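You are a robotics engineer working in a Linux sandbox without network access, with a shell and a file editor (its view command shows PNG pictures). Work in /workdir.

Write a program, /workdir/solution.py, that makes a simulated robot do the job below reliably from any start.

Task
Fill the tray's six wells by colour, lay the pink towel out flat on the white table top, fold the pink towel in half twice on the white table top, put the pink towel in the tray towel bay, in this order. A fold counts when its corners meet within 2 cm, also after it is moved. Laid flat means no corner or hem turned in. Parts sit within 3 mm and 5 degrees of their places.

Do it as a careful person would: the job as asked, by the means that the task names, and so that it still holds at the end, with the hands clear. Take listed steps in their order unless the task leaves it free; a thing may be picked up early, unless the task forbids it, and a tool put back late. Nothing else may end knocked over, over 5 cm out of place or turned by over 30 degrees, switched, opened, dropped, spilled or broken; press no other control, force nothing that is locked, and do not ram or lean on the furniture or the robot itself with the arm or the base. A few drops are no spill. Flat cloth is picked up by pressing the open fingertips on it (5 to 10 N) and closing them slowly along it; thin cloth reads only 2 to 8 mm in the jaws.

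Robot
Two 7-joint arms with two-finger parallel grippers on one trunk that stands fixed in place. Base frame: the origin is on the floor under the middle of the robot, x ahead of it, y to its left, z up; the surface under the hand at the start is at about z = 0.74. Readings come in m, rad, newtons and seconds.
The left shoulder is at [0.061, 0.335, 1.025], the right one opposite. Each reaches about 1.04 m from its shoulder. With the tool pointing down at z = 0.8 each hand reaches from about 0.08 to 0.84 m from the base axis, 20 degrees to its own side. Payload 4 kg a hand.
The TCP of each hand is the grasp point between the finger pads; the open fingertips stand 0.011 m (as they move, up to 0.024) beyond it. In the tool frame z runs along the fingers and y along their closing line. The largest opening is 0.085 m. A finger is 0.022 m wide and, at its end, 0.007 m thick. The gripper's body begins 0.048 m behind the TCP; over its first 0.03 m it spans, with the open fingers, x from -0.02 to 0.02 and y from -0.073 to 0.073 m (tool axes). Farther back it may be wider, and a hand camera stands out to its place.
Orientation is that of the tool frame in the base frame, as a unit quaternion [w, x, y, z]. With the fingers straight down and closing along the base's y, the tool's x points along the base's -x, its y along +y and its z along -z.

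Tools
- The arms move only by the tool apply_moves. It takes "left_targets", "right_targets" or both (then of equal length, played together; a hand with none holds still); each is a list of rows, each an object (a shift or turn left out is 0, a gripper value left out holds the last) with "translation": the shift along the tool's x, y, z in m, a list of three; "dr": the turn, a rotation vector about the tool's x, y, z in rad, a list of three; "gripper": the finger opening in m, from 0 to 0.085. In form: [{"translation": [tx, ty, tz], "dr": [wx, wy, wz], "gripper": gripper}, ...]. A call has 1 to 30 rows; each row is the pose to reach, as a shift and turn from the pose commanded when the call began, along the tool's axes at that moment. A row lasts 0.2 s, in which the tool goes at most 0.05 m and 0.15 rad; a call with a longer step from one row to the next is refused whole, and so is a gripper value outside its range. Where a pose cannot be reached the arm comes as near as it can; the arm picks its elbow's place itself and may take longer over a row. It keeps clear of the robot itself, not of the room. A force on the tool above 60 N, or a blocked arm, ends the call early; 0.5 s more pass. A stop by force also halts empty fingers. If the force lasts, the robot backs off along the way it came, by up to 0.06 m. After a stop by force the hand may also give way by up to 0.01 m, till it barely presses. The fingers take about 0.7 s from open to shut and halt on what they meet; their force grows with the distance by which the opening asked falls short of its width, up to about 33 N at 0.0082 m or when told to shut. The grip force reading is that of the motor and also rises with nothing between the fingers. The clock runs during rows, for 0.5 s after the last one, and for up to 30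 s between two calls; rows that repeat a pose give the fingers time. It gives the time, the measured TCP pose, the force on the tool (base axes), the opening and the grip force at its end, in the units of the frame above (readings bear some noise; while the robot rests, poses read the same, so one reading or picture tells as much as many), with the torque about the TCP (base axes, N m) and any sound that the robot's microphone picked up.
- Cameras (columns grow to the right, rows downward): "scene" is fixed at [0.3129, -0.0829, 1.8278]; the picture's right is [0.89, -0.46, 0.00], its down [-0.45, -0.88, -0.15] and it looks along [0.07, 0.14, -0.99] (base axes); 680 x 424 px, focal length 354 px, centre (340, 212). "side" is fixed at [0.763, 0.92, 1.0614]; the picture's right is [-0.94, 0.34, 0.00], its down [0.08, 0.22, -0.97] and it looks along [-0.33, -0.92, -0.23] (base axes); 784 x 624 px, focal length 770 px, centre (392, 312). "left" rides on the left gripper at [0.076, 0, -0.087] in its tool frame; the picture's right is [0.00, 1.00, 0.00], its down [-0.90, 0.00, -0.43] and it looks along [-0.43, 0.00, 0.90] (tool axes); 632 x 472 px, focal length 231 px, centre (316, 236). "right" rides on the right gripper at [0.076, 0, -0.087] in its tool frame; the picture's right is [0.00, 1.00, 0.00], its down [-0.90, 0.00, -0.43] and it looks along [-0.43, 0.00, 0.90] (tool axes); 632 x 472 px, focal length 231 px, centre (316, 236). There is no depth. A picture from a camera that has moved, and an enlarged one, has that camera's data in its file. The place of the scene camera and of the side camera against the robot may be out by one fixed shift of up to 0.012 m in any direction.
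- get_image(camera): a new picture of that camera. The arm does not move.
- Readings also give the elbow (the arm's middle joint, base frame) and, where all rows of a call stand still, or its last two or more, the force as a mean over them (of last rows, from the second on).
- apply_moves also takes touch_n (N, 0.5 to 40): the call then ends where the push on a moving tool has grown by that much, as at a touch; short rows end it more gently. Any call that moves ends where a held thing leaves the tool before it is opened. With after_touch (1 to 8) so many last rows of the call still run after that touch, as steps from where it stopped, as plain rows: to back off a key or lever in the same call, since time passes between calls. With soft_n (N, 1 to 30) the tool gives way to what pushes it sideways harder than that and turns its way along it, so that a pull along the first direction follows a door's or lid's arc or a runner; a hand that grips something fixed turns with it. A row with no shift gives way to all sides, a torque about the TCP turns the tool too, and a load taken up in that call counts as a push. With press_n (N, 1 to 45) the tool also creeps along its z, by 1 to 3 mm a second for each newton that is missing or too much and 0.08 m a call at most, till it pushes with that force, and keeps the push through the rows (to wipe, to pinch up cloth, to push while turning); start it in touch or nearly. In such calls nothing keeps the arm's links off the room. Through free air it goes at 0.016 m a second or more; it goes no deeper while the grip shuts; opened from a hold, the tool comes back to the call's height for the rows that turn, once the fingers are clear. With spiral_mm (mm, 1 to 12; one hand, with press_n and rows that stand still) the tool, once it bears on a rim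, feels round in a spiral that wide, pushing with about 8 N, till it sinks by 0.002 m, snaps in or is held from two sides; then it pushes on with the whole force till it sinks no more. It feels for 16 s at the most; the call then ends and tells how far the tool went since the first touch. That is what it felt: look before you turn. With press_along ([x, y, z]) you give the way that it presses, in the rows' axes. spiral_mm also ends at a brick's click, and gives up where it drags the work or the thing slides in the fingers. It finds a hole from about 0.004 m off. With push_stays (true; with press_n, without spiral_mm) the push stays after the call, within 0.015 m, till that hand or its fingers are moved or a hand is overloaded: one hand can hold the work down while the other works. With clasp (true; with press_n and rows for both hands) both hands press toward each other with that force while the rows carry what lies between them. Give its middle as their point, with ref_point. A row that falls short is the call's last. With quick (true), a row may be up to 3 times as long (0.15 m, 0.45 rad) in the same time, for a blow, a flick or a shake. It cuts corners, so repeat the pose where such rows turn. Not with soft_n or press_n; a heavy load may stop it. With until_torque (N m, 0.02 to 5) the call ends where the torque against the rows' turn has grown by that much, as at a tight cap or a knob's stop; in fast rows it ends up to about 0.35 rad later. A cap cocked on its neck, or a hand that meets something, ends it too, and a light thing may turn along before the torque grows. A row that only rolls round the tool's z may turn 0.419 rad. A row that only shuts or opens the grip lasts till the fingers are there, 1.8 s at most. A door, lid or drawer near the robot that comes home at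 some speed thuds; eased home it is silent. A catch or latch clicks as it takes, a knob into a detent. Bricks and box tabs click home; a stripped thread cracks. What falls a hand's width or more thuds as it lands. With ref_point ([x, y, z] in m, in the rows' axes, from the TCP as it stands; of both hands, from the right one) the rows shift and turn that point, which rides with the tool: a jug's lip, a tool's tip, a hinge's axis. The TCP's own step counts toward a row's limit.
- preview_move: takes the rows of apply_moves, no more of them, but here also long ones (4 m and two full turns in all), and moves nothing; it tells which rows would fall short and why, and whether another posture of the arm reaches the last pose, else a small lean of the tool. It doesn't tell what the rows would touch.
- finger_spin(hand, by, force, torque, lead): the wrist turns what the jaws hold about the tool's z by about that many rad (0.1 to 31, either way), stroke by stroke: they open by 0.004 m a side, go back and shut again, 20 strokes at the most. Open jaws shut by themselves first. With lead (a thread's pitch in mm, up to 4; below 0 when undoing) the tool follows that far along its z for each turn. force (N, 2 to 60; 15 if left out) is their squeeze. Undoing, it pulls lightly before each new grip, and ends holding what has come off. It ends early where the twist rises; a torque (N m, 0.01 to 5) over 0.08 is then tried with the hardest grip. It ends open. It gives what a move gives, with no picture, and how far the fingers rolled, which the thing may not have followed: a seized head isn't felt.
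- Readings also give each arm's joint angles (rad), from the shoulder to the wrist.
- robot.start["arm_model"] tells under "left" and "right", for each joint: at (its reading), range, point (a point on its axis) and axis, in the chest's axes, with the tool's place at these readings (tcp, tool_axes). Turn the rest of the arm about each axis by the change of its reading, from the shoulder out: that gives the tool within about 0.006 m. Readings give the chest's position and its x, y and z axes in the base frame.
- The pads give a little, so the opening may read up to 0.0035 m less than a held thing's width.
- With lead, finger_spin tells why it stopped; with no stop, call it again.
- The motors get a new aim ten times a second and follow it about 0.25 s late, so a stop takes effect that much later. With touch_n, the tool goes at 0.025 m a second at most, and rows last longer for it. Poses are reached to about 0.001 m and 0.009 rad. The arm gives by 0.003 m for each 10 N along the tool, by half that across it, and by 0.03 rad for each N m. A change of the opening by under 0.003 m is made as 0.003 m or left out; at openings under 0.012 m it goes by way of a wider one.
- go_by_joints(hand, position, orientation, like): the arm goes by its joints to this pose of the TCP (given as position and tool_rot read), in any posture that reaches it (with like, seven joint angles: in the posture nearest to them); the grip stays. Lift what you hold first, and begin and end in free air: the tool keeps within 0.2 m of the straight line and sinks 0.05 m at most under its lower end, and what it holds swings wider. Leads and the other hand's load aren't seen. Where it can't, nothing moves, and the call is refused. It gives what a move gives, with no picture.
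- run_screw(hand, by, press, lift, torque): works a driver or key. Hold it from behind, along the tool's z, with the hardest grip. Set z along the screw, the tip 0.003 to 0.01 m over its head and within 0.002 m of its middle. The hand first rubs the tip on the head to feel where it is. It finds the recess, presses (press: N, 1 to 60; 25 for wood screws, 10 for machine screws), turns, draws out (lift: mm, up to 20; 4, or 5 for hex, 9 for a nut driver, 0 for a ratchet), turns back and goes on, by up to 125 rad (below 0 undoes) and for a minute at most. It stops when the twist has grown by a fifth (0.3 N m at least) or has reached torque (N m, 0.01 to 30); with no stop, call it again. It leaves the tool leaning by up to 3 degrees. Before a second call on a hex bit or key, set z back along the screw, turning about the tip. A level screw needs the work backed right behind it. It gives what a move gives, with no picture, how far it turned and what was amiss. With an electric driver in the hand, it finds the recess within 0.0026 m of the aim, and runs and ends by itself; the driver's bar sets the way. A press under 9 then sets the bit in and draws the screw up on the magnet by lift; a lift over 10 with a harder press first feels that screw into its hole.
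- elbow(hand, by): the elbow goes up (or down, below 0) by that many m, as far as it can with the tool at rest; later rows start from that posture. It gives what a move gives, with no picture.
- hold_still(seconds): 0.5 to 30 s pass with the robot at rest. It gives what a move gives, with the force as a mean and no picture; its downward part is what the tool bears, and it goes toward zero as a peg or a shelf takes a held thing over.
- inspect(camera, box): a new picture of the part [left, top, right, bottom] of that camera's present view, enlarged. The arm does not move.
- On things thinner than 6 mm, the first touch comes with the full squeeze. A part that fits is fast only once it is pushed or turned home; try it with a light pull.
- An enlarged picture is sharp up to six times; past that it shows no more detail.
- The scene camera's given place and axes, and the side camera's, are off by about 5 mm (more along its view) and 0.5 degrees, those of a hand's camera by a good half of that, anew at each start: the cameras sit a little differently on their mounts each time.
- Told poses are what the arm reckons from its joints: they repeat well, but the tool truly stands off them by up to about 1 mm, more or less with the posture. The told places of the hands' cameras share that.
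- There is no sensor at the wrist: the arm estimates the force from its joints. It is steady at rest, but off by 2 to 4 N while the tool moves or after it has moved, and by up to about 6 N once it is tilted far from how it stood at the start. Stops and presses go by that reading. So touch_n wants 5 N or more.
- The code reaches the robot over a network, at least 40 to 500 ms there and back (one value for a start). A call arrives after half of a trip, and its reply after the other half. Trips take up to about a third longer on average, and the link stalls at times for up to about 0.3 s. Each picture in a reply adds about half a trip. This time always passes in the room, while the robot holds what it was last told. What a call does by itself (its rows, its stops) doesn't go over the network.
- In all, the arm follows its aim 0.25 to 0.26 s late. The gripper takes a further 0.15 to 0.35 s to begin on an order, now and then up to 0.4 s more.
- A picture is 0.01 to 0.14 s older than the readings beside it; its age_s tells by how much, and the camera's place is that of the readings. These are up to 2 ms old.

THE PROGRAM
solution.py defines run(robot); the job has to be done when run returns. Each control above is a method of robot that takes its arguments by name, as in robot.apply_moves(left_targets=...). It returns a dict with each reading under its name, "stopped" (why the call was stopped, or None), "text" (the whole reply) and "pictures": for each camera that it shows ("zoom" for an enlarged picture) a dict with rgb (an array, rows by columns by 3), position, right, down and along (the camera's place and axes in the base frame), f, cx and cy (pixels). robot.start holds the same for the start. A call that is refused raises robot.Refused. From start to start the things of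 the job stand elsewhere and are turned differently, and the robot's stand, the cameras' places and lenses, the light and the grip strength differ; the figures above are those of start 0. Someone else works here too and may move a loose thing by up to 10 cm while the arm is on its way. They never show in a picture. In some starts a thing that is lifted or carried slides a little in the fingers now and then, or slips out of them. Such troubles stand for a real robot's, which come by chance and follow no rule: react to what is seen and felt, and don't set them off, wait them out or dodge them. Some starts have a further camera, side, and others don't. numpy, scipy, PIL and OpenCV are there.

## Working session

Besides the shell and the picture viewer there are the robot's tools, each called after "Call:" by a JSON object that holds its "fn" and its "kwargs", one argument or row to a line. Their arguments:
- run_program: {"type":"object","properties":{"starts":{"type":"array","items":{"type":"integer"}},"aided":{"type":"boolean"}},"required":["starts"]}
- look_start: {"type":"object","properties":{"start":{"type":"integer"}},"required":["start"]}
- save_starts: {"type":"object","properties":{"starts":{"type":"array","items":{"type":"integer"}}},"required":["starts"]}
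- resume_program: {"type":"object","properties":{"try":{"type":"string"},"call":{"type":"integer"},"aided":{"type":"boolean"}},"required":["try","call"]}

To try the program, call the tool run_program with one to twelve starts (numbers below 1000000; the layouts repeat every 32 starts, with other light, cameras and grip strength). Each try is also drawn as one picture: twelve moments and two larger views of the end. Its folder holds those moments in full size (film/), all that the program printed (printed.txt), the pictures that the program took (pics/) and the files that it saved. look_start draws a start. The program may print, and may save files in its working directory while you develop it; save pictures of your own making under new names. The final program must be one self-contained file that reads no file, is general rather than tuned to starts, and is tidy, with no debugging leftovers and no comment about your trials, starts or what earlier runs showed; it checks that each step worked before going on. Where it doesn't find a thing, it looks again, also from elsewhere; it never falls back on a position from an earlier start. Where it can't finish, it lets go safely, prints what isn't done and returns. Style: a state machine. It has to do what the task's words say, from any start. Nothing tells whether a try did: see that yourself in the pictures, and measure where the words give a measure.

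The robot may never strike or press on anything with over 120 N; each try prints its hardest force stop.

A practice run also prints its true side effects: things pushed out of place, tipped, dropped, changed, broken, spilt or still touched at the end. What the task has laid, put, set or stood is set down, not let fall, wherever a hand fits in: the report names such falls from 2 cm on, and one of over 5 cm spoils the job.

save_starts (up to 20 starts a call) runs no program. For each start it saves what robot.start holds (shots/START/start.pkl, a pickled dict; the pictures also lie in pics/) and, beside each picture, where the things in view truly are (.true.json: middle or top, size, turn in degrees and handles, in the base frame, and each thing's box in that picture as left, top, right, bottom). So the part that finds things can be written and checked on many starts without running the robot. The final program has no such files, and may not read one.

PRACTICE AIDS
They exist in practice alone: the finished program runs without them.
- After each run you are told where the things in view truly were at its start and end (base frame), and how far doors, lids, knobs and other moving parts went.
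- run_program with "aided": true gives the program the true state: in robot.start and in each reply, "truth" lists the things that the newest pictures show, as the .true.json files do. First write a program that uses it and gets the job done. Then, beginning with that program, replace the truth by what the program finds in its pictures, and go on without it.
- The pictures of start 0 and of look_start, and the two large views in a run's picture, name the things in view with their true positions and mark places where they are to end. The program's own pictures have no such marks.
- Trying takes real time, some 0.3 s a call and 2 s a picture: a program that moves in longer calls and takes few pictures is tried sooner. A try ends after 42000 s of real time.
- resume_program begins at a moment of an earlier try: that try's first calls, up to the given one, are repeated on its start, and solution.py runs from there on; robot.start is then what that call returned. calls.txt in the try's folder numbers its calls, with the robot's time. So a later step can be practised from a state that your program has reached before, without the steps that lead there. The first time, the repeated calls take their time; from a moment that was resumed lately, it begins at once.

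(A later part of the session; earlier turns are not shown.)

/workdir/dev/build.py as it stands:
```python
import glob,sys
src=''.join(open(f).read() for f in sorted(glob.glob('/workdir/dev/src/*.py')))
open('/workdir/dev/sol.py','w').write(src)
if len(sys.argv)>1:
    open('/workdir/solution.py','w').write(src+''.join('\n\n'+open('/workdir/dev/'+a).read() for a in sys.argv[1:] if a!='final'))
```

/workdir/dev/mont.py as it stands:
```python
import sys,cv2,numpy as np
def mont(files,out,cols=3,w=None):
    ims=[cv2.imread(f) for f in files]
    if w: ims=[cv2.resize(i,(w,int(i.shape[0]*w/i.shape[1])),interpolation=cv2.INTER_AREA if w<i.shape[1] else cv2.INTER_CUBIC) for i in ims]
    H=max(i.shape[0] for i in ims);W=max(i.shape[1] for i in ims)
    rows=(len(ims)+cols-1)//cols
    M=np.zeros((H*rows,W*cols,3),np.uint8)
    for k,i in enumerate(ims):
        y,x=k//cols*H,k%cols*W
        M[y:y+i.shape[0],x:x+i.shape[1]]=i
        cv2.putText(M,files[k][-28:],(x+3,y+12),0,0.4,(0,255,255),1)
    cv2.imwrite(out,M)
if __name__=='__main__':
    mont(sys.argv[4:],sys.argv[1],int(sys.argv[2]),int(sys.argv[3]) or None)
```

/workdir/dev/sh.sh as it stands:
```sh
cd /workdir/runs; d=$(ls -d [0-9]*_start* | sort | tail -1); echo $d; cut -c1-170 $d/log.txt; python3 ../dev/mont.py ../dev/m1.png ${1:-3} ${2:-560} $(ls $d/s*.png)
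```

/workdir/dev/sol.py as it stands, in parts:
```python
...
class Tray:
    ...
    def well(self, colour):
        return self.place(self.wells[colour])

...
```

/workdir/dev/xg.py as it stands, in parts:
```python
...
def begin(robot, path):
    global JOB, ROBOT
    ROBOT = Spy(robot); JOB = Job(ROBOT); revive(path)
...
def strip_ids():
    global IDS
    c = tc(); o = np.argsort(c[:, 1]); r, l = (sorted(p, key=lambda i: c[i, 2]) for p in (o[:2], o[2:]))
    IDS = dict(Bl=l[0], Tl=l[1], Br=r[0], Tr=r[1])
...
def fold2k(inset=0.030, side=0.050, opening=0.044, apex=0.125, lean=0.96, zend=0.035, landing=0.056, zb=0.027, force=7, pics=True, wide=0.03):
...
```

View /workdir/dev/m1.png

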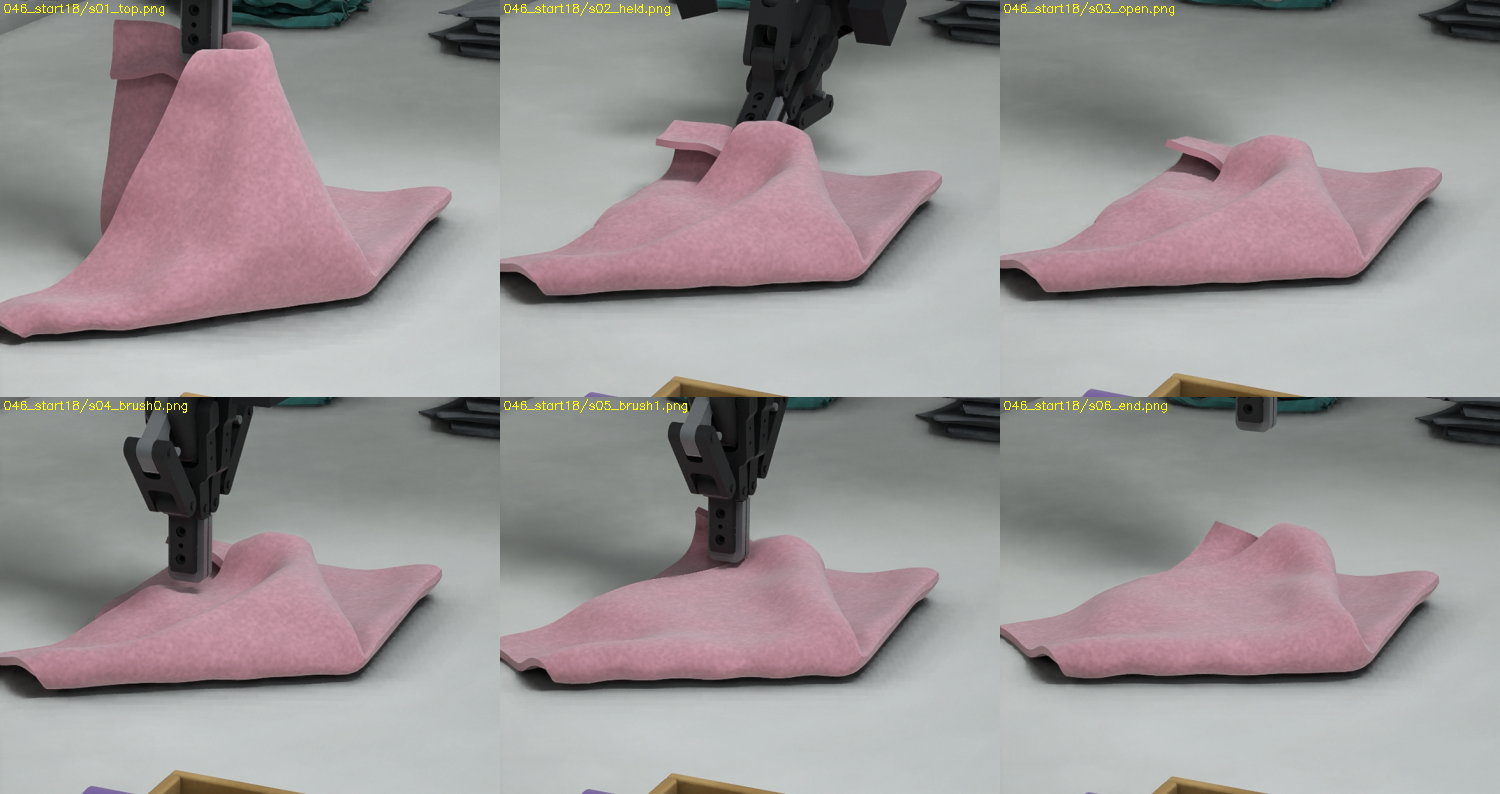

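```bash
cd /workdir
cd dev; cat > e31.py <<'EOF'
def run(robot):
    import glob
    begin(robot, glob.glob('/workdir/runs/030_start18/k05*')[0]); strip_ids()
    fold2k(inset=0.039, opening=0.046, landing=0.062, force=8)
EOF
python3 build.py dbg.py xg.py e31.py
```

```text
(no output)
```

Call:
{"fn": "resume_program", "kwargs": {
  "try": "044_start18",
  "call": 258,
  "aided": true
}}

```text
start 18: the program ran to its end; ended at 364 s after 32 calls; force stops 0; side effects: none; picture: runs/047_start18/film.png
truly, at the start (base frame, m): green mask cup middle [0.57, 0.319, 0.763], turned -73.0 degrees; orange scrub pot middle [0.599, 0.221, 0.765], turned -73.0 degrees; blue toner flask middle [0.617, 0.027, 0.783], turned -94.0 degrees; black charcoal tub middle [0.512, 0.017, 0.766], turned 38.0 degrees; red balm stick middle [0.565, 0.097, 0.771], turned 84.0 degrees; purple face roller middle [0.81, 0.39, 0.796], turned 39.0 degrees; pink towel middle [0.79, 0.198, 0.759], its own corners [[0.803, 0.211, 0.743], [0.9, 0.153, 0.748], [0.688, 0.125, 0.743], [0.773, 0.325, 0.744]], 36% lying open; white table top top [0.608, -0.256, 0.74], turned 90.0 degrees; tray towel bay top [0.39, 0.225, 0.745], turned 90.0 degrees; roller holder middle [0.648, 0.393, 0.753], turned -90.0 degrees; facial tray middle [0.39, 0.269, 0.752], turned -90.0 degrees
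truly, at the end (base frame, m): green mask cup middle [0.463, 0.373, 0.768], turned -74.0 degrees; orange scrub pot middle [0.402, 0.392, 0.77], turned -44.0 degrees; blue toner flask middle [0.36, 0.35, 0.788], turned -93.0 degrees; black charcoal tub middle [0.305, 0.366, 0.771], turned 68.0 degrees; red balm stick middle [0.341, 0.398, 0.776], turned 144.0 degrees; purple face roller middle [0.411, 0.344, 0.801], turned 0.0 degrees; pink towel middle [0.564, -0.17, 0.753], its own corners [[0.636, -0.234, 0.747], [0.638, -0.226, 0.743], [0.629, -0.246, 0.755], [0.65, -0.253, 0.743]], 28% lying open; white table top top [0.608, -0.256, 0.74], turned 90.0 degrees; tray towel bay top [0.39, 0.224, 0.745], turned 90.0 degrees; facial tray middle [0.39, 0.268, 0.752], turned -90.0 degrees
```

```bash
cd /workdir/dev; bash sh.sh 3 500
```

```text
047_start18
SHOW strip        2 Bl 623 67 7 | Tl 642 57 12 | Br 631 -242 3 | Tr 624 -253 9 | top 28 w [50.0, 50.4]
    l: over 19 s -10 r: over -7 s -11
[ 346.4] pinched {'right': 0.0108}
SHOW pinched      8 Bl 623 58 6 | Tl 639 51 10 | Br 638 -225 3 | Tr 635 -234 9 | top 28 w [50.0, 10.8]
SHOW top          10 Bl 615 -73 93 | Tl 633 -76 110 | Br 638 -225 3 | Tr 635 -234 9 | top 137 w [50.0, 10.4]
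SHOW held         14 Bl 625 -128 37 | Tl 639 -139 44 | Br 638 -225 3 | Tr 635 -234 9 | top 65 w [50.0, 9.2]
    Bl (-97,-15) Tl (-86,-0) Br (0,0) Tr (9,-3) max 106
SHOW open         19 Bl 634 -153 35 | Tl 654 -176 38 | Br 638 -225 3 | Tr 635 -234 9 | top 58 w [50.0, 30.4]
RESULT2a Bl (-72,-5) Tl (-49,15) Br (0,0) Tr (9,-3) max 81
SHOW mid          26 Bl 629 -173 33 | Tl 649 -225 47 | Br 638 -226 3 | Tr 636 -234 9 | top 66 w [50.0, 0.0]
    Bl (-53,-10) Tl (-1,11) Br (0,0) Tr (8,-2) max 61
SHOW folded       30 Bl 629 -246 15 | Tl 650 -253 3 | Br 638 -226 3 | Tr 636 -234 7 | top 38 w [50.0, 0.0]
RESULT2 Bl (20,-9) Tl (27,12) Br (0,0) Tr (8,-2) max 30
```

View /workdir/dev/m1.png

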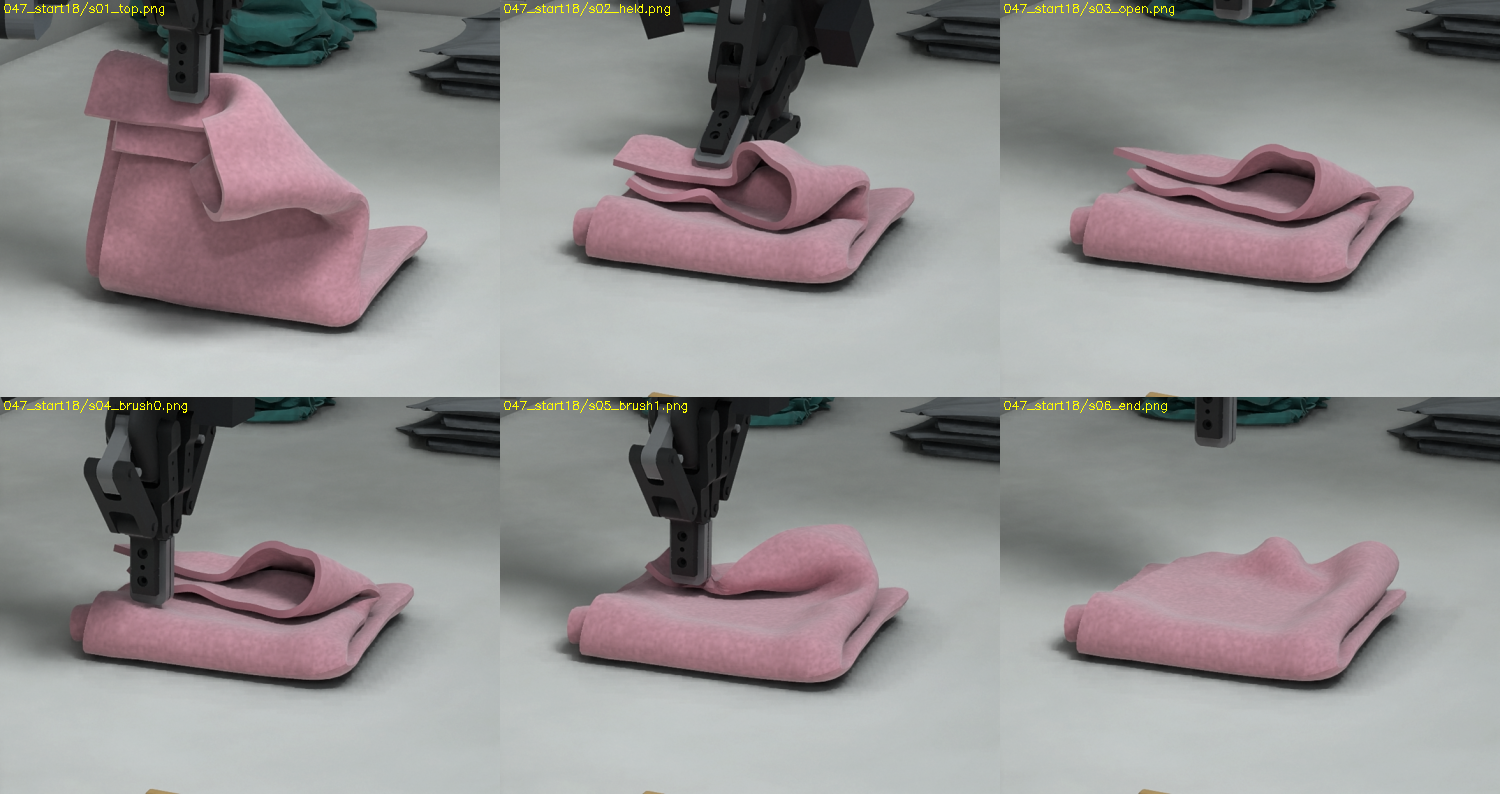

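```bash
cd /workdir
cd dev; cat src/20_vision.py src/50_relief.py
```

```text
# ------------------------------------------------------------------ the cameras

# Hue (degrees) and saturation of the log colour ratios, after white balance: the range
# of the hue, then the least saturation where a gloss pales it, the usual least and the most.
COLOURS = {"green": (135, 205, 0.12, 0.22, 9.0), "orange": (44, 68, 0.30, 0.74, 9.0),
           "red": (4, 42, 0.30, 0.66, 9.0), "blue": (215, 264, 0.12, 0.30, 9.0),
           "purple": (266, 325, 0.12, 0.21, 9.0), "wood": (60, 88, 0.30, 0.36, 0.88),
           "pink": (-14, 38, 0.14, 0.19, 0.72)}


def colour_terms(rgb, white):
    """Hue, saturation and log brightness of pixels, against the table's white."""
    r, g, b = np.moveaxis(np.log((rgb + 2.0) / (white + 2.0)), -1, 0)
    across, along = r - g, 1.155 * ((r + g) / 2 - b)
    return (np.degrees(np.arctan2(along, across)) + 30) % 360 - 30, np.hypot(across, along), (r + g + b) / 3


def has_colour(terms, colour, pale=False):
    hue, saturation, brightness = terms
    if colour == "black":
        return (brightness < (-0.7 if pale else -0.9)) & (saturation < (0.42 if pale else 0.36))
    hue_from, hue_to, palest, least, most = COLOURS[colour]
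    return (hue > hue_from) & (hue < hue_to) & (saturation > (palest if pale else least)) & (saturation < most)


class View:
    """One picture with its camera. mount is the camera's own small shift and turn."""

    def __init__(self, picture, white, mount=np.zeros(6)):
        self.rgb = cv2.GaussianBlur(picture["rgb"].astype(np.float32), (0, 0), 0.8)
        self.height, self.width = self.rgb.shape[:2]
        self.f = picture["f"]
        self.centre = np.array([picture["cx"], picture["cy"]], float)
        self.told_place = np.array(picture["position"], float)
        self.told_axes = np.array([picture["right"], picture["down"], picture["along"]], float).T
        self.white = white
        self.hidden = np.zeros((self.height, self.width), np.uint8)
        self.remount(mount)

    def remount(self, mount):
        self.place = self.told_place + self.told_axes @ mount[:3]
        self.axes = self.told_axes @ turn_about(mount[3:])

    def project(self, points):
        local = (points - self.place) @ self.axes
        return self.centre + self.f * local[..., :2] / np.maximum(local[..., 2:], 1e-3)

    def rays(self, pixels):
        return at_height((pixels - self.centre) / self.f, 1.0) @ self.axes.T

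    def on_level(self, pixels, z):
        rays = self.rays(pixels)
        return self.place + rays * (z - self.place[2]) / np.minimum(rays[..., 2:], -1e-3)

    def sample(self, image, pixels, outside=0.0):
        """Values of an image of this view at pixels (any shape that ends in 2)."""
        flat = np.clip(pixels.reshape(-1, 2) - 0.5, -9, 9999).astype(np.float32)
        flat = np.pad(flat, ((0, -len(flat) % 512), (0, 0))).reshape(-1, 512, 2)
        values = cv2.remap(image, flat, None, cv2.INTER_LINEAR, borderValue=(outside,) * 4)
        return values.reshape(-1, *image.shape[2:])[:pixels.size // 2].reshape(*pixels.shape[:-1], *image.shape[2:])

    def sees(self, pixels):
        return self.sample(self.hidden, pixels, outside=255) == 0

    def covered_by(self, pieces, margin=0):
        """The pixels that convex pieces in front of the camera take up."""
        covered = np.zeros((self.height, self.width), np.uint8)
        for piece in pieces:
            hull = cv2.convexHull(np.clip(self.project(piece), -2e4, 2e4).astype(np.int32))
            cv2.fillConvexPoly(covered, hull, 255)
            if margin:
                cv2.polylines(covered, [hull], True, 255, 2 * margin)
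        return covered

    def hide(self, pieces, margin=0):
        """Marks what convex pieces take up as not to be used."""
        self.hidden |= self.covered_by(pieces, margin)

    def hide_hand(self, pose, opening):
        for box in hand_boxes(opening)[:-1]:
            corners = np.array(list(itertools.product(*np.maximum(box, [-1, -1, -0.09]).T)))
            points = pose.xyz + corners @ pose.rot.T
            if ((points - self.place) @ self.axes[:, 2]).min() > 0.005:
                self.hide([points], margin=round(self.f * 0.015))

    def terms(self):
        return colour_terms(self.rgb, self.white)

    def mask(self, colour):
        return (has_colour(self.terms, colour) & (self.hidden == 0)).astype(np.float32)

    def balance(self, table_z):
        """Takes the white from the bare table, where enough of it is in view."""
        pixels = np.stack(np.meshgrid(np.arange(4, self.width, 8), np.arange(4, self.height, 8)), -1) + 0.5
        ground = self.on_level(pixels, table_z)
        rgb = self.sample(self.rgb, pixels)
        bare = self.sees(pixels) & (np.abs(ground[..., 0] - 0.58) < 0.3) & (np.abs(ground[..., 1]) < 0.45)
        if self.white is None:
            pale = bare & (rgb.max(-1) < 1.45 * rgb.min(-1))
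            pale = rgb[pale] if pale.sum() > 50 else rgb.reshape(-1, 3)
            redness = np.log((pale[:, 0] + 2) / (pale[:, 1] + 2))
            self.white = np.median(pale[redness < np.percentile(redness, 15) + 0.1], 0)
        _, saturation, brightness = colour_terms(rgb, self.white)
        bare &= (saturation < 0.15) & (brightness > -0.6)
        if bare.mean() > 0.12:
            self.white = np.median(rgb[bare], 0)

    def edges(self, colour, pixels, normals, reach):
        """Looks along the outward normals for the edge at which the colour ends. Returns how
        far from the pixels that is, whether an edge was found, and whether one could be."""
        half = max(2, round(self.f / 200))
        steps = np.arange(-reach - half - 1, reach + half + 2)
        line = pixels[:, None] + steps[:, None] * normals[:, None]
        aside = left_of(normals)[:, None] * half / 4
        rgb = sum(self.sample(self.rgb, line + k * aside) for k in range(-2, 3)) / 5
        seen = self.sees(line)
        coloured = np.cumsum(has_colour(colour_terms(rgb, self.white), colour, pale=True), 1)
        slope = norm(np.gradient(rgb, axis=1))
        at = np.arange(half + 1, len(steps) - half - 1)
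        inside = (coloured[:, at - 1] - coloured[:, at - half - 1]) / half
        outside = (coloured[:, at + half + 1] - coloured[:, at + 1]) / half
        peak = (slope[:, at] >= slope[:, at - 1]) & (slope[:, at] > slope[:, at + 1]) & seen[:, at]
        quality = peak * slope[:, at] / (slope[:, at] + 4) * inside * (1 - 0.6 * outside)
        best = (quality * np.exp(-(steps[at] / reach) ** 2)).argmax(1)
        rows = np.arange(len(pixels))
        before, top, after = (slope[rows, at[best] + k] for k in (-1, 0, 1))
        offset = steps[at[best]] + 0.5 * (after - before) / np.maximum(2 * top - before - after, 1e-6)
        return offset, quality[rows, best] > 0.17, seen[:, len(steps) // 2]


class Eyes:
    """Takes pictures with the hand cameras and the scene camera."""

    def __init__(self, robot, arms):
        self.robot, self.arms = robot, arms
        self.table_z = TABLE_Z
        self.mount = {h: np.zeros(6) for h in (*HANDS, "scene")}
        self.whole = {}

    def _view(self, camera, picture):
        view = View(picture, self.whole[camera].white if camera in self.whole else None, self.mount[camera])
        if camera in HANDS:
            view.hide_hand(self.arms.pose(camera), self.arms.width(camera))
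        return view

    def look(self, camera):
        view = self._view(camera, self.robot.get_image(camera=camera)["pictures"][camera])
        view.balance(self.table_z)
        self.whole[camera] = view
        return view

    def close_up(self, whole, camera, points, margin=12):
        """An enlarged picture of the points, from where the whole view was taken."""
        pixels = whole.project(np.asarray(points).reshape(-1, 3))
        size = np.array([whole.width, whole.height])
        span = size * np.clip(((np.ptp(pixels, axis=0) + 2 * margin) / size).max(), 1 / 5, 1)
        corner = np.clip((pixels.min(0) + pixels.max(0) - span) / 2, 0, size - span)
        box = [int(v) for v in (*corner, *(corner + span))]
        return self._view(camera, self.robot.inspect(camera=camera, box=box)["pictures"]["zoom"])


def resample(outline, count):
    """Evenly spaced places on a closed polygon: the edge each lies on and how far along it."""
    lengths = norm(np.roll(outline, -1, 0) - outline)
    ends = np.cumsum(lengths)
    at = (np.arange(count) + 0.5) / count * ends[-1]
    edge = np.searchsorted(ends, at)
    return edge, 1 - (ends[edge] - at) / lengths[edge]


def silhouette(view, pieces, covers=(), count=110):
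    """Points on the outline of convex pieces, clear of those that only cover them, and the
    outline's normals in the picture."""
    pixels = [view.project(p).astype(np.float32) for p in (*pieces, *covers)]
    hulls = [cv2.convexHull(p, returnPoints=False)[:, 0] for p in pixels]
    points, normals = [], []
    for k, (piece, flat, hull) in enumerate(zip(pieces, pixels, hulls)):
        edge, share = resample(flat[hull], count // len(pieces))
        a, b = hull[edge], np.roll(hull, -1)[edge]
        point = piece[a] + share[:, None] * (piece[b] - piece[a])
        normal = left_of(unit(flat[b] - flat[a]))
        normal *= np.sign(((flat[a] - flat[hull].mean(0)) * normal).sum(1, keepdims=True))
        free = [all(cv2.pointPolygonTest(pixels[j][hulls[j]], tuple(p), True) < -2
                    for j in range(len(pixels)) if j != k) for p in view.project(point).tolist()]
        points.append(point[free])
        normals.append(normal[free])
    return np.vstack(points), np.vstack(normals)


def fit_outline(view, outline, foot, rot, freedoms, reach):
    """Shifts and turns a rigid thing till its outline lies on the edges of its colours.

    outline(foot, rot) lists (colour, points, normals); each of the freedoms is a shift
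    and a turn about the foot, as large as the doubt in it; reach is how far off the
    outline may be at first. Returns the new foot and rot and the share that fits."""
    freedoms = np.asarray(freedoms, float)
    per_metre = view.f / norm(foot - view.place)
    fine = max(0.6, 0.00025 * per_metre)
    amounts = np.zeros(len(freedoms))
    fitting = 0.0
    for scale in (1.0, 1.0, 0.6, 0.35, 0.2, 0.1, 0.0):
        search = max(3, round(scale * reach * per_metre), round(4 * fine))
        twist = amounts @ freedoms
        origin = foot + twist[:3]
        slopes, offsets, visible = [], [], 0
        for colour, points, normals in outline(origin, turn_about(twist[3:]) @ rot):
            if len(points):
                pixels = view.project(points)
                offset, found, seen = view.edges(colour, pixels, normals, search)
                moved = points + 0.01 * (freedoms[:, None, :3] + np.cross(freedoms[:, None, 3:], points - origin))
                slopes.append((100 * (view.project(moved) - pixels) * normals).sum(-1).T[found])
                offsets.append(offset[found])
                visible += seen.sum()
        if sum(map(len, offsets)) < 8:
            return foot, rot, 0.0
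        slopes, offsets = np.vstack(slopes), np.concatenate(offsets)
        step = np.zeros(len(freedoms))
        for width in np.geomspace(max(fine, search / 2), max(fine, search / 6), 4):
            weights = 0.25 / width ** 2 / (1 + ((offsets - slopes @ step) / width) ** 2) ** 2
            step = np.linalg.solve((slopes.T * weights) @ slopes + np.eye(len(step)),
                                   (slopes.T * weights) @ offsets - amounts)
        amounts = amounts + step
        fitting = (np.abs(offsets - slopes @ step) < 2.5 * fine).sum() / max(visible, 20)
    twist = amounts @ freedoms
    return foot + twist[:3], turn_about(twist[3:]) @ rot, fitting


def shifts(directions, doubt):
    return [np.r_[np.asarray(d) * doubt, 0, 0, 0] for d in directions]


def turns(axes, doubt, pivot=np.zeros(3)):
    """Freedoms to turn about a pivot, which is given from the foot."""
    return [np.r_[np.cross(pivot, a), a] * doubt for a in axes]


LEVEL = np.eye(3)[:2]



# ------------------------------------------------------------------ seeing the towel

LAYER = 0.006           # the towel's thickness
CELL = 0.001
LEVELS = np.arange(0.0, 0.052, 0.002)
HEM_INSET = 0.008       # from a hem to the middle of the jaws
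CORNER_INSET = 0.014    # from the other hem of a corner to the middle of the fingers


@dataclass(frozen=True)
class Spot:
    """A place to pinch; the jaws close along inward, which points into the cloth."""
    xy: np.ndarray
    inward: np.ndarray
    at_corner: bool = False


@dataclass(frozen=True)
class Corner:
    """A corner and its two hems; the second is a quarter turn anticlockwise from the first."""
    xy: np.ndarray
    hems: np.ndarray

    def spot(self, hem):
        along, inward = self.hems[hem], self.hems[1 - hem]
        return Spot(self.xy + CORNER_INSET * along + HEM_INSET * inward, inward, True)


def blurred(image, sigma):
    return cv2.GaussianBlur(np.asarray(image, np.float32), (0, 0), sigma)


def weave(view):
    """The fine pattern of the cloth in a view, with shading taken out and edges toned down."""
    cloth = cv2.erode(view.mask("pink"), np.ones((3, 3)))
    grey = np.log(view.rgb.sum(-1) + 6)
    detail = (grey - blurred(grey * cloth, 2.5) / (blurred(cloth, 2.5) + 1e-6)) * cloth
    usual = np.median(np.abs(detail[cloth > 0])) if cloth.any() else 1.0
    return np.tanh(detail / (3 * usual + 1e-6)).astype(np.float32)


def fit_line(points):
    """A point on the line through the points, its direction from first to last, and their distances from it."""
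    middle = points.mean(0)
    direction = np.linalg.svd(points - middle, full_matrices=False)[2][0]
    direction = direction * np.sign(direction @ (points[-1] - points[0]))
    return middle, direction, np.abs((points - middle) @ left_of(direction))


def crossing(a, along_a, b, along_b):
    return a + along_a * ((b - a) @ left_of(along_b)) / (along_a @ left_of(along_b))


class Relief:
    """The towel from above: the table that it covers and the height of its upper face. The
    height is the one at which the weave looks the same in views from different places."""

    def __init__(self, views, low, high, table_z):
        self.low, self.views, self.table_z = np.asarray(low), views, table_z
        places = grid(low, high, CELL)
        covered = (plan_map(views, "pink", places, table_z + LAYER / 2) > 0.8).astype(np.uint8)
        covered = largest_patch(cv2.morphologyEx(covered, cv2.MORPH_CLOSE, np.ones((3, 3))))
        if covered.sum() * CELL ** 2 < 0.005:
            raise Setback("the towel is not in sight")
        border = max(cv2.findContours(covered.astype(np.uint8), cv2.RETR_EXTERNAL, cv2.CHAIN_APPROX_NONE)[0], key=len)
        self.covered = cv2.drawContours(np.zeros(covered.shape, np.uint8), [border], 0, 1, -1) > 0
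        self.middle = places[self.covered].mean(0)
        self.area = self.covered.sum() * CELL ** 2
        self.height, self.likeness = self._heights(places)
        self.outline = self._smoothed(self.low + CELL * border[:, 0, ::-1])
        self.inward = left_of(unit(np.roll(self.outline, -4, 0) - np.roll(self.outline, 4, 0)))
        self.is_hem = np.all([self.is_single(self.outline + d * self.inward) for d in (0.006, 0.012, 0.018)], 0)
        self.corners = self._corners()

    def _heights(self, places):
        weaves = [weave(view) for view in self.views]
        likeness = []
        for level in LEVELS:
            points = at_height(places, self.table_z + level)
            seen = [view.sample(pattern, view.project(points)) for view, pattern in zip(self.views, weaves)]
            power = sum(s * s for s in seen)
            agreed = (sum(seen) ** 2 - power) / (len(seen) - 1)
            likeness.append(blurred(agreed, 4) / (blurred(power, 4) + 0.03))
        likeness = np.array(likeness)
        best = np.clip(likeness.argmax(0), 1, len(LEVELS) - 2)
        under, top, over = (np.take_along_axis(likeness, best[None] + k, 0)[0] for k in (-1, 0, 1))
        between = np.clip(0.5 * (over - under) / np.maximum(2 * top - over - under, 1e-6), -1, 1)
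        height = LEVELS[best] + between * (LEVELS[1] - LEVELS[0])
        return cv2.medianBlur(height.astype(np.float32), 5), top

    @staticmethod
    def _smoothed(border):
        """The border anticlockwise, with a point every 2 mm."""
        border = sum(np.roll(border, k, 0) for k in range(-2, 3)) / 5
        if (left_of(border) * np.roll(border, -1, 0)).sum() < 0:
            border = border[::-1]
        following = np.roll(border, -1, 0)
        edge, share = resample(border, round(norm(following - border).sum() / 0.002))
        return border[edge] + share[:, None] * (following - border)[edge]

    def value(self, image, xy):
        cells = np.clip(np.round((np.asarray(xy) - self.low) / CELL).astype(int), 0, np.array(image.shape) - 1)
        return image[cells[..., 0], cells[..., 1]]

    def is_single(self, xy):
        """Whether one layer lies flat on the table there."""
        return self.value(self.covered, xy) & (self.value(self.height, xy) < 1.7 * LAYER)

    def _corners(self):
        """The right angles of the outline that are one layer thick."""
        outline, corners = self.outline, []
        before, after = unit(outline - np.roll(outline, 10, 0)), unit(np.roll(outline, -10, 0) - outline)
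        bend = np.arctan2((left_of(before) * after).sum(1), (before * after).sum(1))
        sharpest = np.all([bend >= np.roll(bend, k) for k in range(-8, 9)], 0)
        for i in np.flatnonzero(sharpest & (bend > 1.0)):
            (a, along_a, off_a), (b, along_b, off_b) = (
                fit_line(outline[(i + way * np.arange(2, 15)) % len(outline)]) for way in (1, -1))
            if abs(along_a @ along_b) < 0.25 and max(off_a.max(), off_b.max()) < 0.002:
                first = unit(along_a - left_of(along_b))
                corner = Corner(crossing(a, along_a, b, along_b), np.array([first, left_of(first)]))
                if self.is_single(corner.xy + grid((0.005, 0.005), (0.026, 0.026), 0.004) @ corner.hems).mean() > 0.75:
                    corners.append(corner)
        return corners

    def hem_spots(self):
        """Places on hems that lie flat, each with the way along the hem that it can be paired:
        1 anticlockwise, -1 clockwise, 0 either."""
        spots = [(corner.spot(hem), 1 - 2 * hem) for corner in self.corners for hem in (0, 1)]
        flat = np.all([np.roll(self.is_hem, k) for k in range(-6, 7)], 0)
        straight = (np.roll(self.inward, 5, 0) * np.roll(self.inward, -5, 0)).sum(1) > 0.97
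        return spots + [(Spot(self.outline[i] + HEM_INSET * self.inward[i], self.inward[i]), 0)
                        for i in np.flatnonzero(flat & straight)[::4]]

    def hem_pairs(self):
        """Pairs of places that seem to be on one hem, the most promising first."""
        pairs = []
        for (a, way_a), (b, way_b) in itertools.permutations(self.hem_spots(), 2):
            span = norm(b.xy - a.xy)
            if way_a >= 0 >= way_b and 0.10 < span < 0.33:
                inward = left_of(b.xy - a.xy) / span
                skew = math.acos(np.clip(min(a.inward @ inward, b.inward @ inward), -1, 1))
                if skew < 0.35 + 0.2 * (a.at_corner + b.at_corner):
                    pairs.append((span + 0.09 * (a.at_corner + b.at_corner) - 0.15 * skew, a, b))
        return [(a, b) for _, a, b in sorted(pairs, key=lambda pair: -pair[0])]

    def flat_corners(self):
        """The four corners, anticlockwise, if the towel lies flat with nothing turned in; else None."""
        if len(self.corners) != 4:
            return None
        corners = np.array([corner.xy for corner in self.corners])
        sides = np.roll(corners, -1, 0) - corners
        inside = ((self.outline[:, None] - corners) * left_of(unit(sides))).sum(-1).min(1)
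        inner = cv2.erode(self.covered.astype(np.uint8), np.ones((9, 9))) > 0
        raised = (self.height[inner] > 2 * LAYER).mean()
        square = np.ptp(norm(sides)) < 0.02 and np.abs(inside).max() < 0.006
        return corners if square and raised < 0.02 else None
```

```bash
cd /workdir/dev; cat src/30_things.py
```

```text
# ------------------------------------------------------------------ the parts and the tray

@dataclass(frozen=True)
class Kind:
    """A part's shape: radii at heights above its foot, as far as it has its colour."""
    colour: str
    profile: tuple
    height: float
    grip_at: float      # height of the place that is taken between the pads
    plain_at: tuple     # heights without a label

    @property
    def radius(self):
        return max(r for r, _ in self.profile)

    @property
    def has_head(self):
        return self.colour == "purple"

    @property
    def flat_top(self):
        return self.profile[-1][1] == self.height

    @property
    def grip_width(self):
        return 2 * (HEAD_RADIUS if self.has_head else self.radius)


HEAD_RADIUS, HEAD_AT, HEAD_HALF = 0.009, 0.104, 0.025
HEAD_PROFILE = ((0.005, -0.018), (0.009, -0.014), (0.009, 0.014), (0.005, 0.018))
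KINDS = {k.colour: k for k in (
    Kind("green", ((.026, 0), (.027, .001), (.027, .045), (.026, .046)), .046, .037, (.008, .025, .042)),
    Kind("orange", ((.019, 0), (.020, .001), (.020, .0485), (.0185, .050)), .050, .038, (.006, .040, .048)),
    Kind("black", ((.0155, 0), (.0165, .001), (.0165, .0505), (.015, .052)), .052, .039, (.007, .042, .050)),
    Kind("red", ((.010, 0), (.011, .001), (.011, .0595), (.009, .062)), .062, .044, (.008, .045, .058)),
    Kind("blue", ((.013, 0), (.014, .001), (.014, .062), (.012, .069)), .086, .050, (.006, .016, .056)),
    Kind("purple", ((.005, 0), (.006, .001), (.006, .088)), .113, .091, (.030, .050, .070, .104)))}

TRAY_HEIGHT = 0.024
TRAY_FLOOR = 0.005
RING_WIDTH = 0.006
TRAY_HALF = np.array([0.109, 0.152])    # along the row of wells, and from the bay to the wells
BAY_SHIFT = -0.044
BAY_HALF = 0.101
CIRCLE = heading(np.linspace(0, 2 * math.pi, 48, endpoint=False))


class Part:
    """A part at a place; the z of rot is its axis, the x that of the roller's head."""

    def __init__(self, kind, foot, rot=np.eye(3)):
        self.kind, self.foot, self.rot = kind, np.array(foot, float), rot

    def at(self, height):
        return self.foot + height * self.rot[:, 2]

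    @property
    def tilt(self):
        return math.acos(np.clip(self.rot[2, 2], -1, 1))

    def pieces(self):
        pieces = [np.vstack([at_height(CIRCLE * r, z) for r, z in self.kind.profile])]
        if self.kind.has_head:
            head = np.vstack([at_height(CIRCLE * r, x) for r, x in HEAD_PROFILE])
            pieces.append(head[:, [2, 0, 1]] + UP * HEAD_AT)
        return [self.foot + p @ self.rot.T for p in pieces]

    def cap(self):
        """The piece that stands on the coloured body, if there is one."""
        radius, body_top = self.kind.profile[-1]
        if self.kind.has_head or self.kind.flat_top:
            return []
        return [self.foot + np.vstack([at_height(CIRCLE * radius, z) for z in (body_top, self.kind.height)]) @ self.rot.T]

    def surface(self):
        """Points all over the part and under its overhang, for keeping clear of it."""
        kind = self.kind
        heights = np.linspace(0, kind.height, round(kind.height / 0.008))
        points = [at_height(CIRCLE[::3] * kind.radius, z) for z in heights]
        if kind.has_head:
            points += [at_height(CIRCLE[::12] * HEAD_RADIUS, x)[:, [2, 0, 1]] + UP * z
                       for x in np.linspace(-HEAD_HALF, HEAD_HALF, 7) for z in (HEAD_AT, 0.08, 0.055)]
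        return self.foot + np.vstack(points) @ self.rot.T

    def fitted(self, view, freedoms, reach, above=0.0):
        """The part as its outline above a level fits the picture best, and the share of it that fits."""
        def outline(foot, rot):
            part = Part(self.kind, foot, rot)
            points, normals = silhouette(view, part.pieces(), part.cap())
            return [(self.kind.colour, points[points[:, 2] > above], normals[points[:, 2] > above])]
        foot, rot, share = fit_outline(view, outline, self.foot, self.rot, freedoms, reach)
        return Part(self.kind, foot, rot), share

    def best_fitted(self, view, freedoms, offsets):
        """The best of several fits that begin at offsets from here."""
        fits = [Part(self.kind, self.foot + offset, self.rot).fitted(view, freedoms, 0.005) for offset in offsets]
        return max(fits, key=lambda fit: fit[1] - 8 * norm(fit[0].foot - self.foot))

    def overlap(self, view):
        """How well the part's outline and its colour cover each other near it, 0 to 1."""
        drawn = view.covered_by(self.pieces())
        rim = max(2, round(0.006 * view.f / norm(self.foot - view.place)))
        around = (cv2.dilate(drawn, np.ones((2 * rim + 1,) * 2)) > drawn) & (view.hidden == 0)
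        drawn = drawn > view.covered_by(self.cap())
        inside = drawn & (view.hidden == 0)
        mask = view.mask(self.kind.colour)
        return max(0.0, (mask[inside].sum() - mask[around].sum()) / max(inside.sum(), 0.5 * drawn.sum(), 1))


def standing_scores(view, kind, feet):
    """For each foot, how much the view looks as if the part stood there (NaN if hidden).
    The top counts most, since a glossy side seen from above mirrors the table."""
    mask = view.mask(kind.colour)
    facing = at_height(unit((view.place - feet)[:, :2]), 0.0)[:, None]
    aside = at_height(left_of(facing), 0.0)

    def ring(degrees, radius, heights):
        turn = heading(np.radians(degrees))
        around = feet[:, None] + radius * (turn[:, :1] * facing + turn[:, 1:] * aside)
        return view.project(np.concatenate([around + UP * z for z in heights], 1))
    inner = [ring([-40, 0, 40], 0.8 * kind.radius, kind.plain_at)]
    outer = [ring([-90, 90], kind.radius + 0.007, kind.plain_at[:3])]
    if kind.flat_top:
        inner.append(ring(range(0, 360, 20), kind.radius - 0.003, [kind.height]))
        outer.append(ring(range(105, 256, 30), kind.radius + 0.005, [kind.height]))
    inner, outer = np.concatenate(inner, 1), np.concatenate(outer, 1)
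    scores = view.sample(mask, inner).mean(1) - view.sample(mask, outer).mean(1)
    return np.where(view.sees(inner).mean(1) > 0.8, scores, np.nan)


def find_standing(views, kind, feet):
    """The standing part among the given feet that the views agree on best, or None."""
    scores = np.array([standing_scores(v, kind, feet) for v in views])
    agreed = np.nansum(scores, 0) / (np.isfinite(scores).sum(0) + 0.3)
    best = agreed.argmax()
    if agreed[best] < 0.25:
        return None
    able = [v for v, s in zip(views, scores) if s[best] > 0.2]
    view = min(able, key=lambda v: norm(v.place - feet[best]) / v.f)
    part = Part(kind, feet[best])
    if not kind.flat_top:
        sight = at_height(unit((feet[best] - view.place)[:2]), 0.0)
        spins = np.arange(0, math.pi, math.pi / 12) if kind.has_head else [0.0]

        def likeness(part):
            return sum(part.overlap(v) for v in able)
        part = max((Part(kind, part.foot, turn_about(UP * s)) for s in spins), key=likeness)
        part = max((Part(kind, part.foot + d * sight, part.rot) for d in np.arange(-0.021, 0.022, 0.003)), key=likeness)
    part, _ = part.fitted(view, shifts(LEVEL, 0.004) + turns([UP], 0.3 * kind.has_head), 0.005)
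    return part if part.overlap(view) > 0.2 else None


def grid(low, high, step):
    xs, ys = (np.arange(a, b, step) for a, b in zip(low, high))
    return np.stack(np.meshgrid(xs, ys, indexing="ij"), -1)


class Tray:
    """The tray: the middle of its top, its turn, and each well's place on it by colour."""

    def __init__(self, top, rot, wells):
        self.top, self.rot, self.wells = np.array(top, float), rot, wells

    def place(self, xy, z=0.0):
        return self.top + at_height(xy, z) @ self.rot.T

    def well(self, colour):
        return self.place(self.wells[colour])

    def seat(self, colour):
        return self.place(self.wells[colour], TRAY_FLOOR - TRAY_HEIGHT)

    def ring(self, colour, wider=0.0):
        return self.place(self.wells[colour] + CIRCLE * (KINDS[colour].radius + RING_WIDTH + wider))

    def rings(self):
        return np.vstack([self.ring(c) for c in self.wells])

    def covers(self, points, margin=0.0):
        return (np.abs(((at_height(points, 0.0) - self.top) @ self.rot)[..., :2]) < TRAY_HALF + margin).all(-1)

    def ring_outline(self, view, colour):
        points = self.ring(colour)
        pixels = view.project(points)
        normals = left_of(unit(np.roll(pixels, -1, 0) - np.roll(pixels, 1, 0)))
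        return points, normals * np.sign(((pixels - pixels.mean(0)) * normals).sum())

    def fitted(self, view, reach, colours=None, rise=0.0):
        """The tray as its rings fit the picture best, and the share of them that fits."""
        def outline(top, rot):
            return [(c, *Tray(top, rot, self.wells).ring_outline(view, c)) for c in colours or self.wells]
        middle = self.rings().mean(0) - self.top
        freedoms = shifts(LEVEL, reach) + shifts([UP], rise) + turns([UP], 5 * reach, middle)
        top, rot, share = fit_outline(view, outline, self.top, self.rot, freedoms, reach)
        return Tray(top, rot, self.wells), share

    def followed(self, view, reach=0.014):
        """Like fitted, for a tray that may have slid some way."""
        steps = at_height(grid((-reach, -reach), (reach, reach), 0.002).reshape(-1, 2), 0.0)
        score = -norm(steps)
        for colour in self.wells:
            inside, outside = (view.sample(view.mask(colour), view.project(self.ring(colour, wider) + steps[:, None]))
                               for wider in (-0.003, 0.003))
            score += (inside * (1 - outside)).sum(1)
        return Tray(self.top + steps[score.argmax()], self.rot, self.wells).fitted(view, 0.004)


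def plan_map(views, colour, places, z):
    """For each place on a level, the share of the views that show the colour there."""
    shown = seen = 0
    for view in views:
        pixels = view.project(at_height(places, z))
        shown = shown + view.sample(view.mask(colour), pixels)
        seen = seen + view.sees(pixels)
    return (shown / np.maximum(seen, 1)).astype(np.float32)


def largest_patch(mask):
    count, labels, stats, _ = cv2.connectedComponentsWithStats(mask.astype(np.uint8))
    return labels == 1 + stats[1:, cv2.CC_STAT_AREA].argmax() if count > 1 else np.zeros(mask.shape, bool)


def find_tray(views, table_z, wells=None):
    """The tray by its wood, and the wells by their coloured rings unless they are known."""
    step, top_z = 0.002, table_z + TRAY_HEIGHT
    places = grid((0.15, -0.5), (0.95, 0.7), step)
    wood = cv2.morphologyEx((plan_map(views, "wood", places, top_z) > 0.4).astype(np.uint8),
                            cv2.MORPH_CLOSE, np.ones((3, 3)))
    wood = largest_patch(wood)
    if wood.sum() < 50:
        return None
    middle, sides, degrees = cv2.minAreaRect((places[wood] * 1000).astype(np.float32))
    if np.abs(np.sort(sides) / 2000 - TRAY_HALF).max() > 0.012:
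        return None
    rot = turn_about(UP * math.radians(degrees + (90 if sides[0] > sides[1] else 0)))
    tray = Tray(at_height(np.array(middle) / 1000, top_z), rot, wells or {})
    strip = grid((-TRAY_HALF[0], BAY_SHIFT + BAY_HALF), TRAY_HALF, step)

    def colours_on(spots):
        return {c: plan_map(views, c, tray.place(spots), top_z) for c in KINDS}
    ends = [colours_on(strip), colours_on(-strip)]
    amounts = [sum(np.sqrt(m.sum()) for m in end.values()) for end in ends]
    if amounts[1] > amounts[0]:
        tray.rot = rot @ turn_about(UP * math.pi)
    if not wells:
        for colour, shown in ends[int(amounts[1] > amounts[0])].items():
            radius = (KINDS[colour].radius + RING_WIDTH) / step
            distance = norm(grid((-25, -25), (26, 26), 1))
            disc, around = distance < radius, np.abs(distance - radius - 2) < 1.5
            match = cv2.filter2D(shown, -1, disc / disc.sum() - around / around.sum(), borderType=cv2.BORDER_CONSTANT)
            if match.max() < 0.25:
                return None
            tray.wells[colour] = strip[np.unravel_index(match.argmax(), match.shape)]
    return tray


def calibrate(views, tray):
    """Finds the camera's seat on its mount, the tray's height and the wells' exact places
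    from views of the rings from several sides. Returns mount, tray and the misfit."""
    colours = list(tray.wells)
    edges = []
    for view in views:
        pixels, which = [], []
        near, _ = tray.followed(view)
        for k, colour in enumerate(colours):
            alone, share = near.fitted(view, 0.004, [colour], rise=0.008)
            points, normals = alone.ring_outline(view, colour)
            offset, found, _ = view.edges(colour, view.project(points), normals, 4)
            if share > 0.5:
                pixels.append((view.project(points) + offset[:, None] * normals)[found])
                which += [k] * found.sum()
        if pixels:
            edges.append((view, np.vstack(pixels), np.array(which)))
    if len(edges) < 3 or len(set(np.concatenate([which for _, _, which in edges]))) < len(colours):
        raise Setback("the wells' rings are not seen well enough")
    radii = np.array([KINDS[c].radius + RING_WIDTH for c in colours])
    doubts = np.r_[[0.003] * 3, [0.006] * 3, 0.0003, 0.0003, [0.01] * 2 * len(colours)]
    first = np.array([tray.well(c)[:2] for c in colours])

    def misfits(x):
        values = x * doubts
        centres = first + values[8:].reshape(-1, 2)
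        result = []
        for view, pixels, which in edges:
            view.remount(values[:6])
            ground = view.on_level(pixels, tray.top[2] + values[6])[:, :2]
            result.append((norm(ground - centres[which]) - radii[which] - values[7]) / 0.0005)
        return np.concatenate(result + [x])
    solution = least_squares(misfits, np.zeros(len(doubts)), loss="soft_l1")
    values = solution.x * doubts
    centres = at_height(first + values[8:].reshape(-1, 2), 0.0)
    shift = at_height((centres[:, :2] - first).mean(0), values[6])
    wells = dict(zip(colours, ((centres - at_height(tray.top + shift, 0.0)) @ tray.rot)[:, :2]))
    return values[:6], Tray(tray.top + shift, tray.rot, wells), 0.0005 * np.median(np.abs(solution.fun))
```

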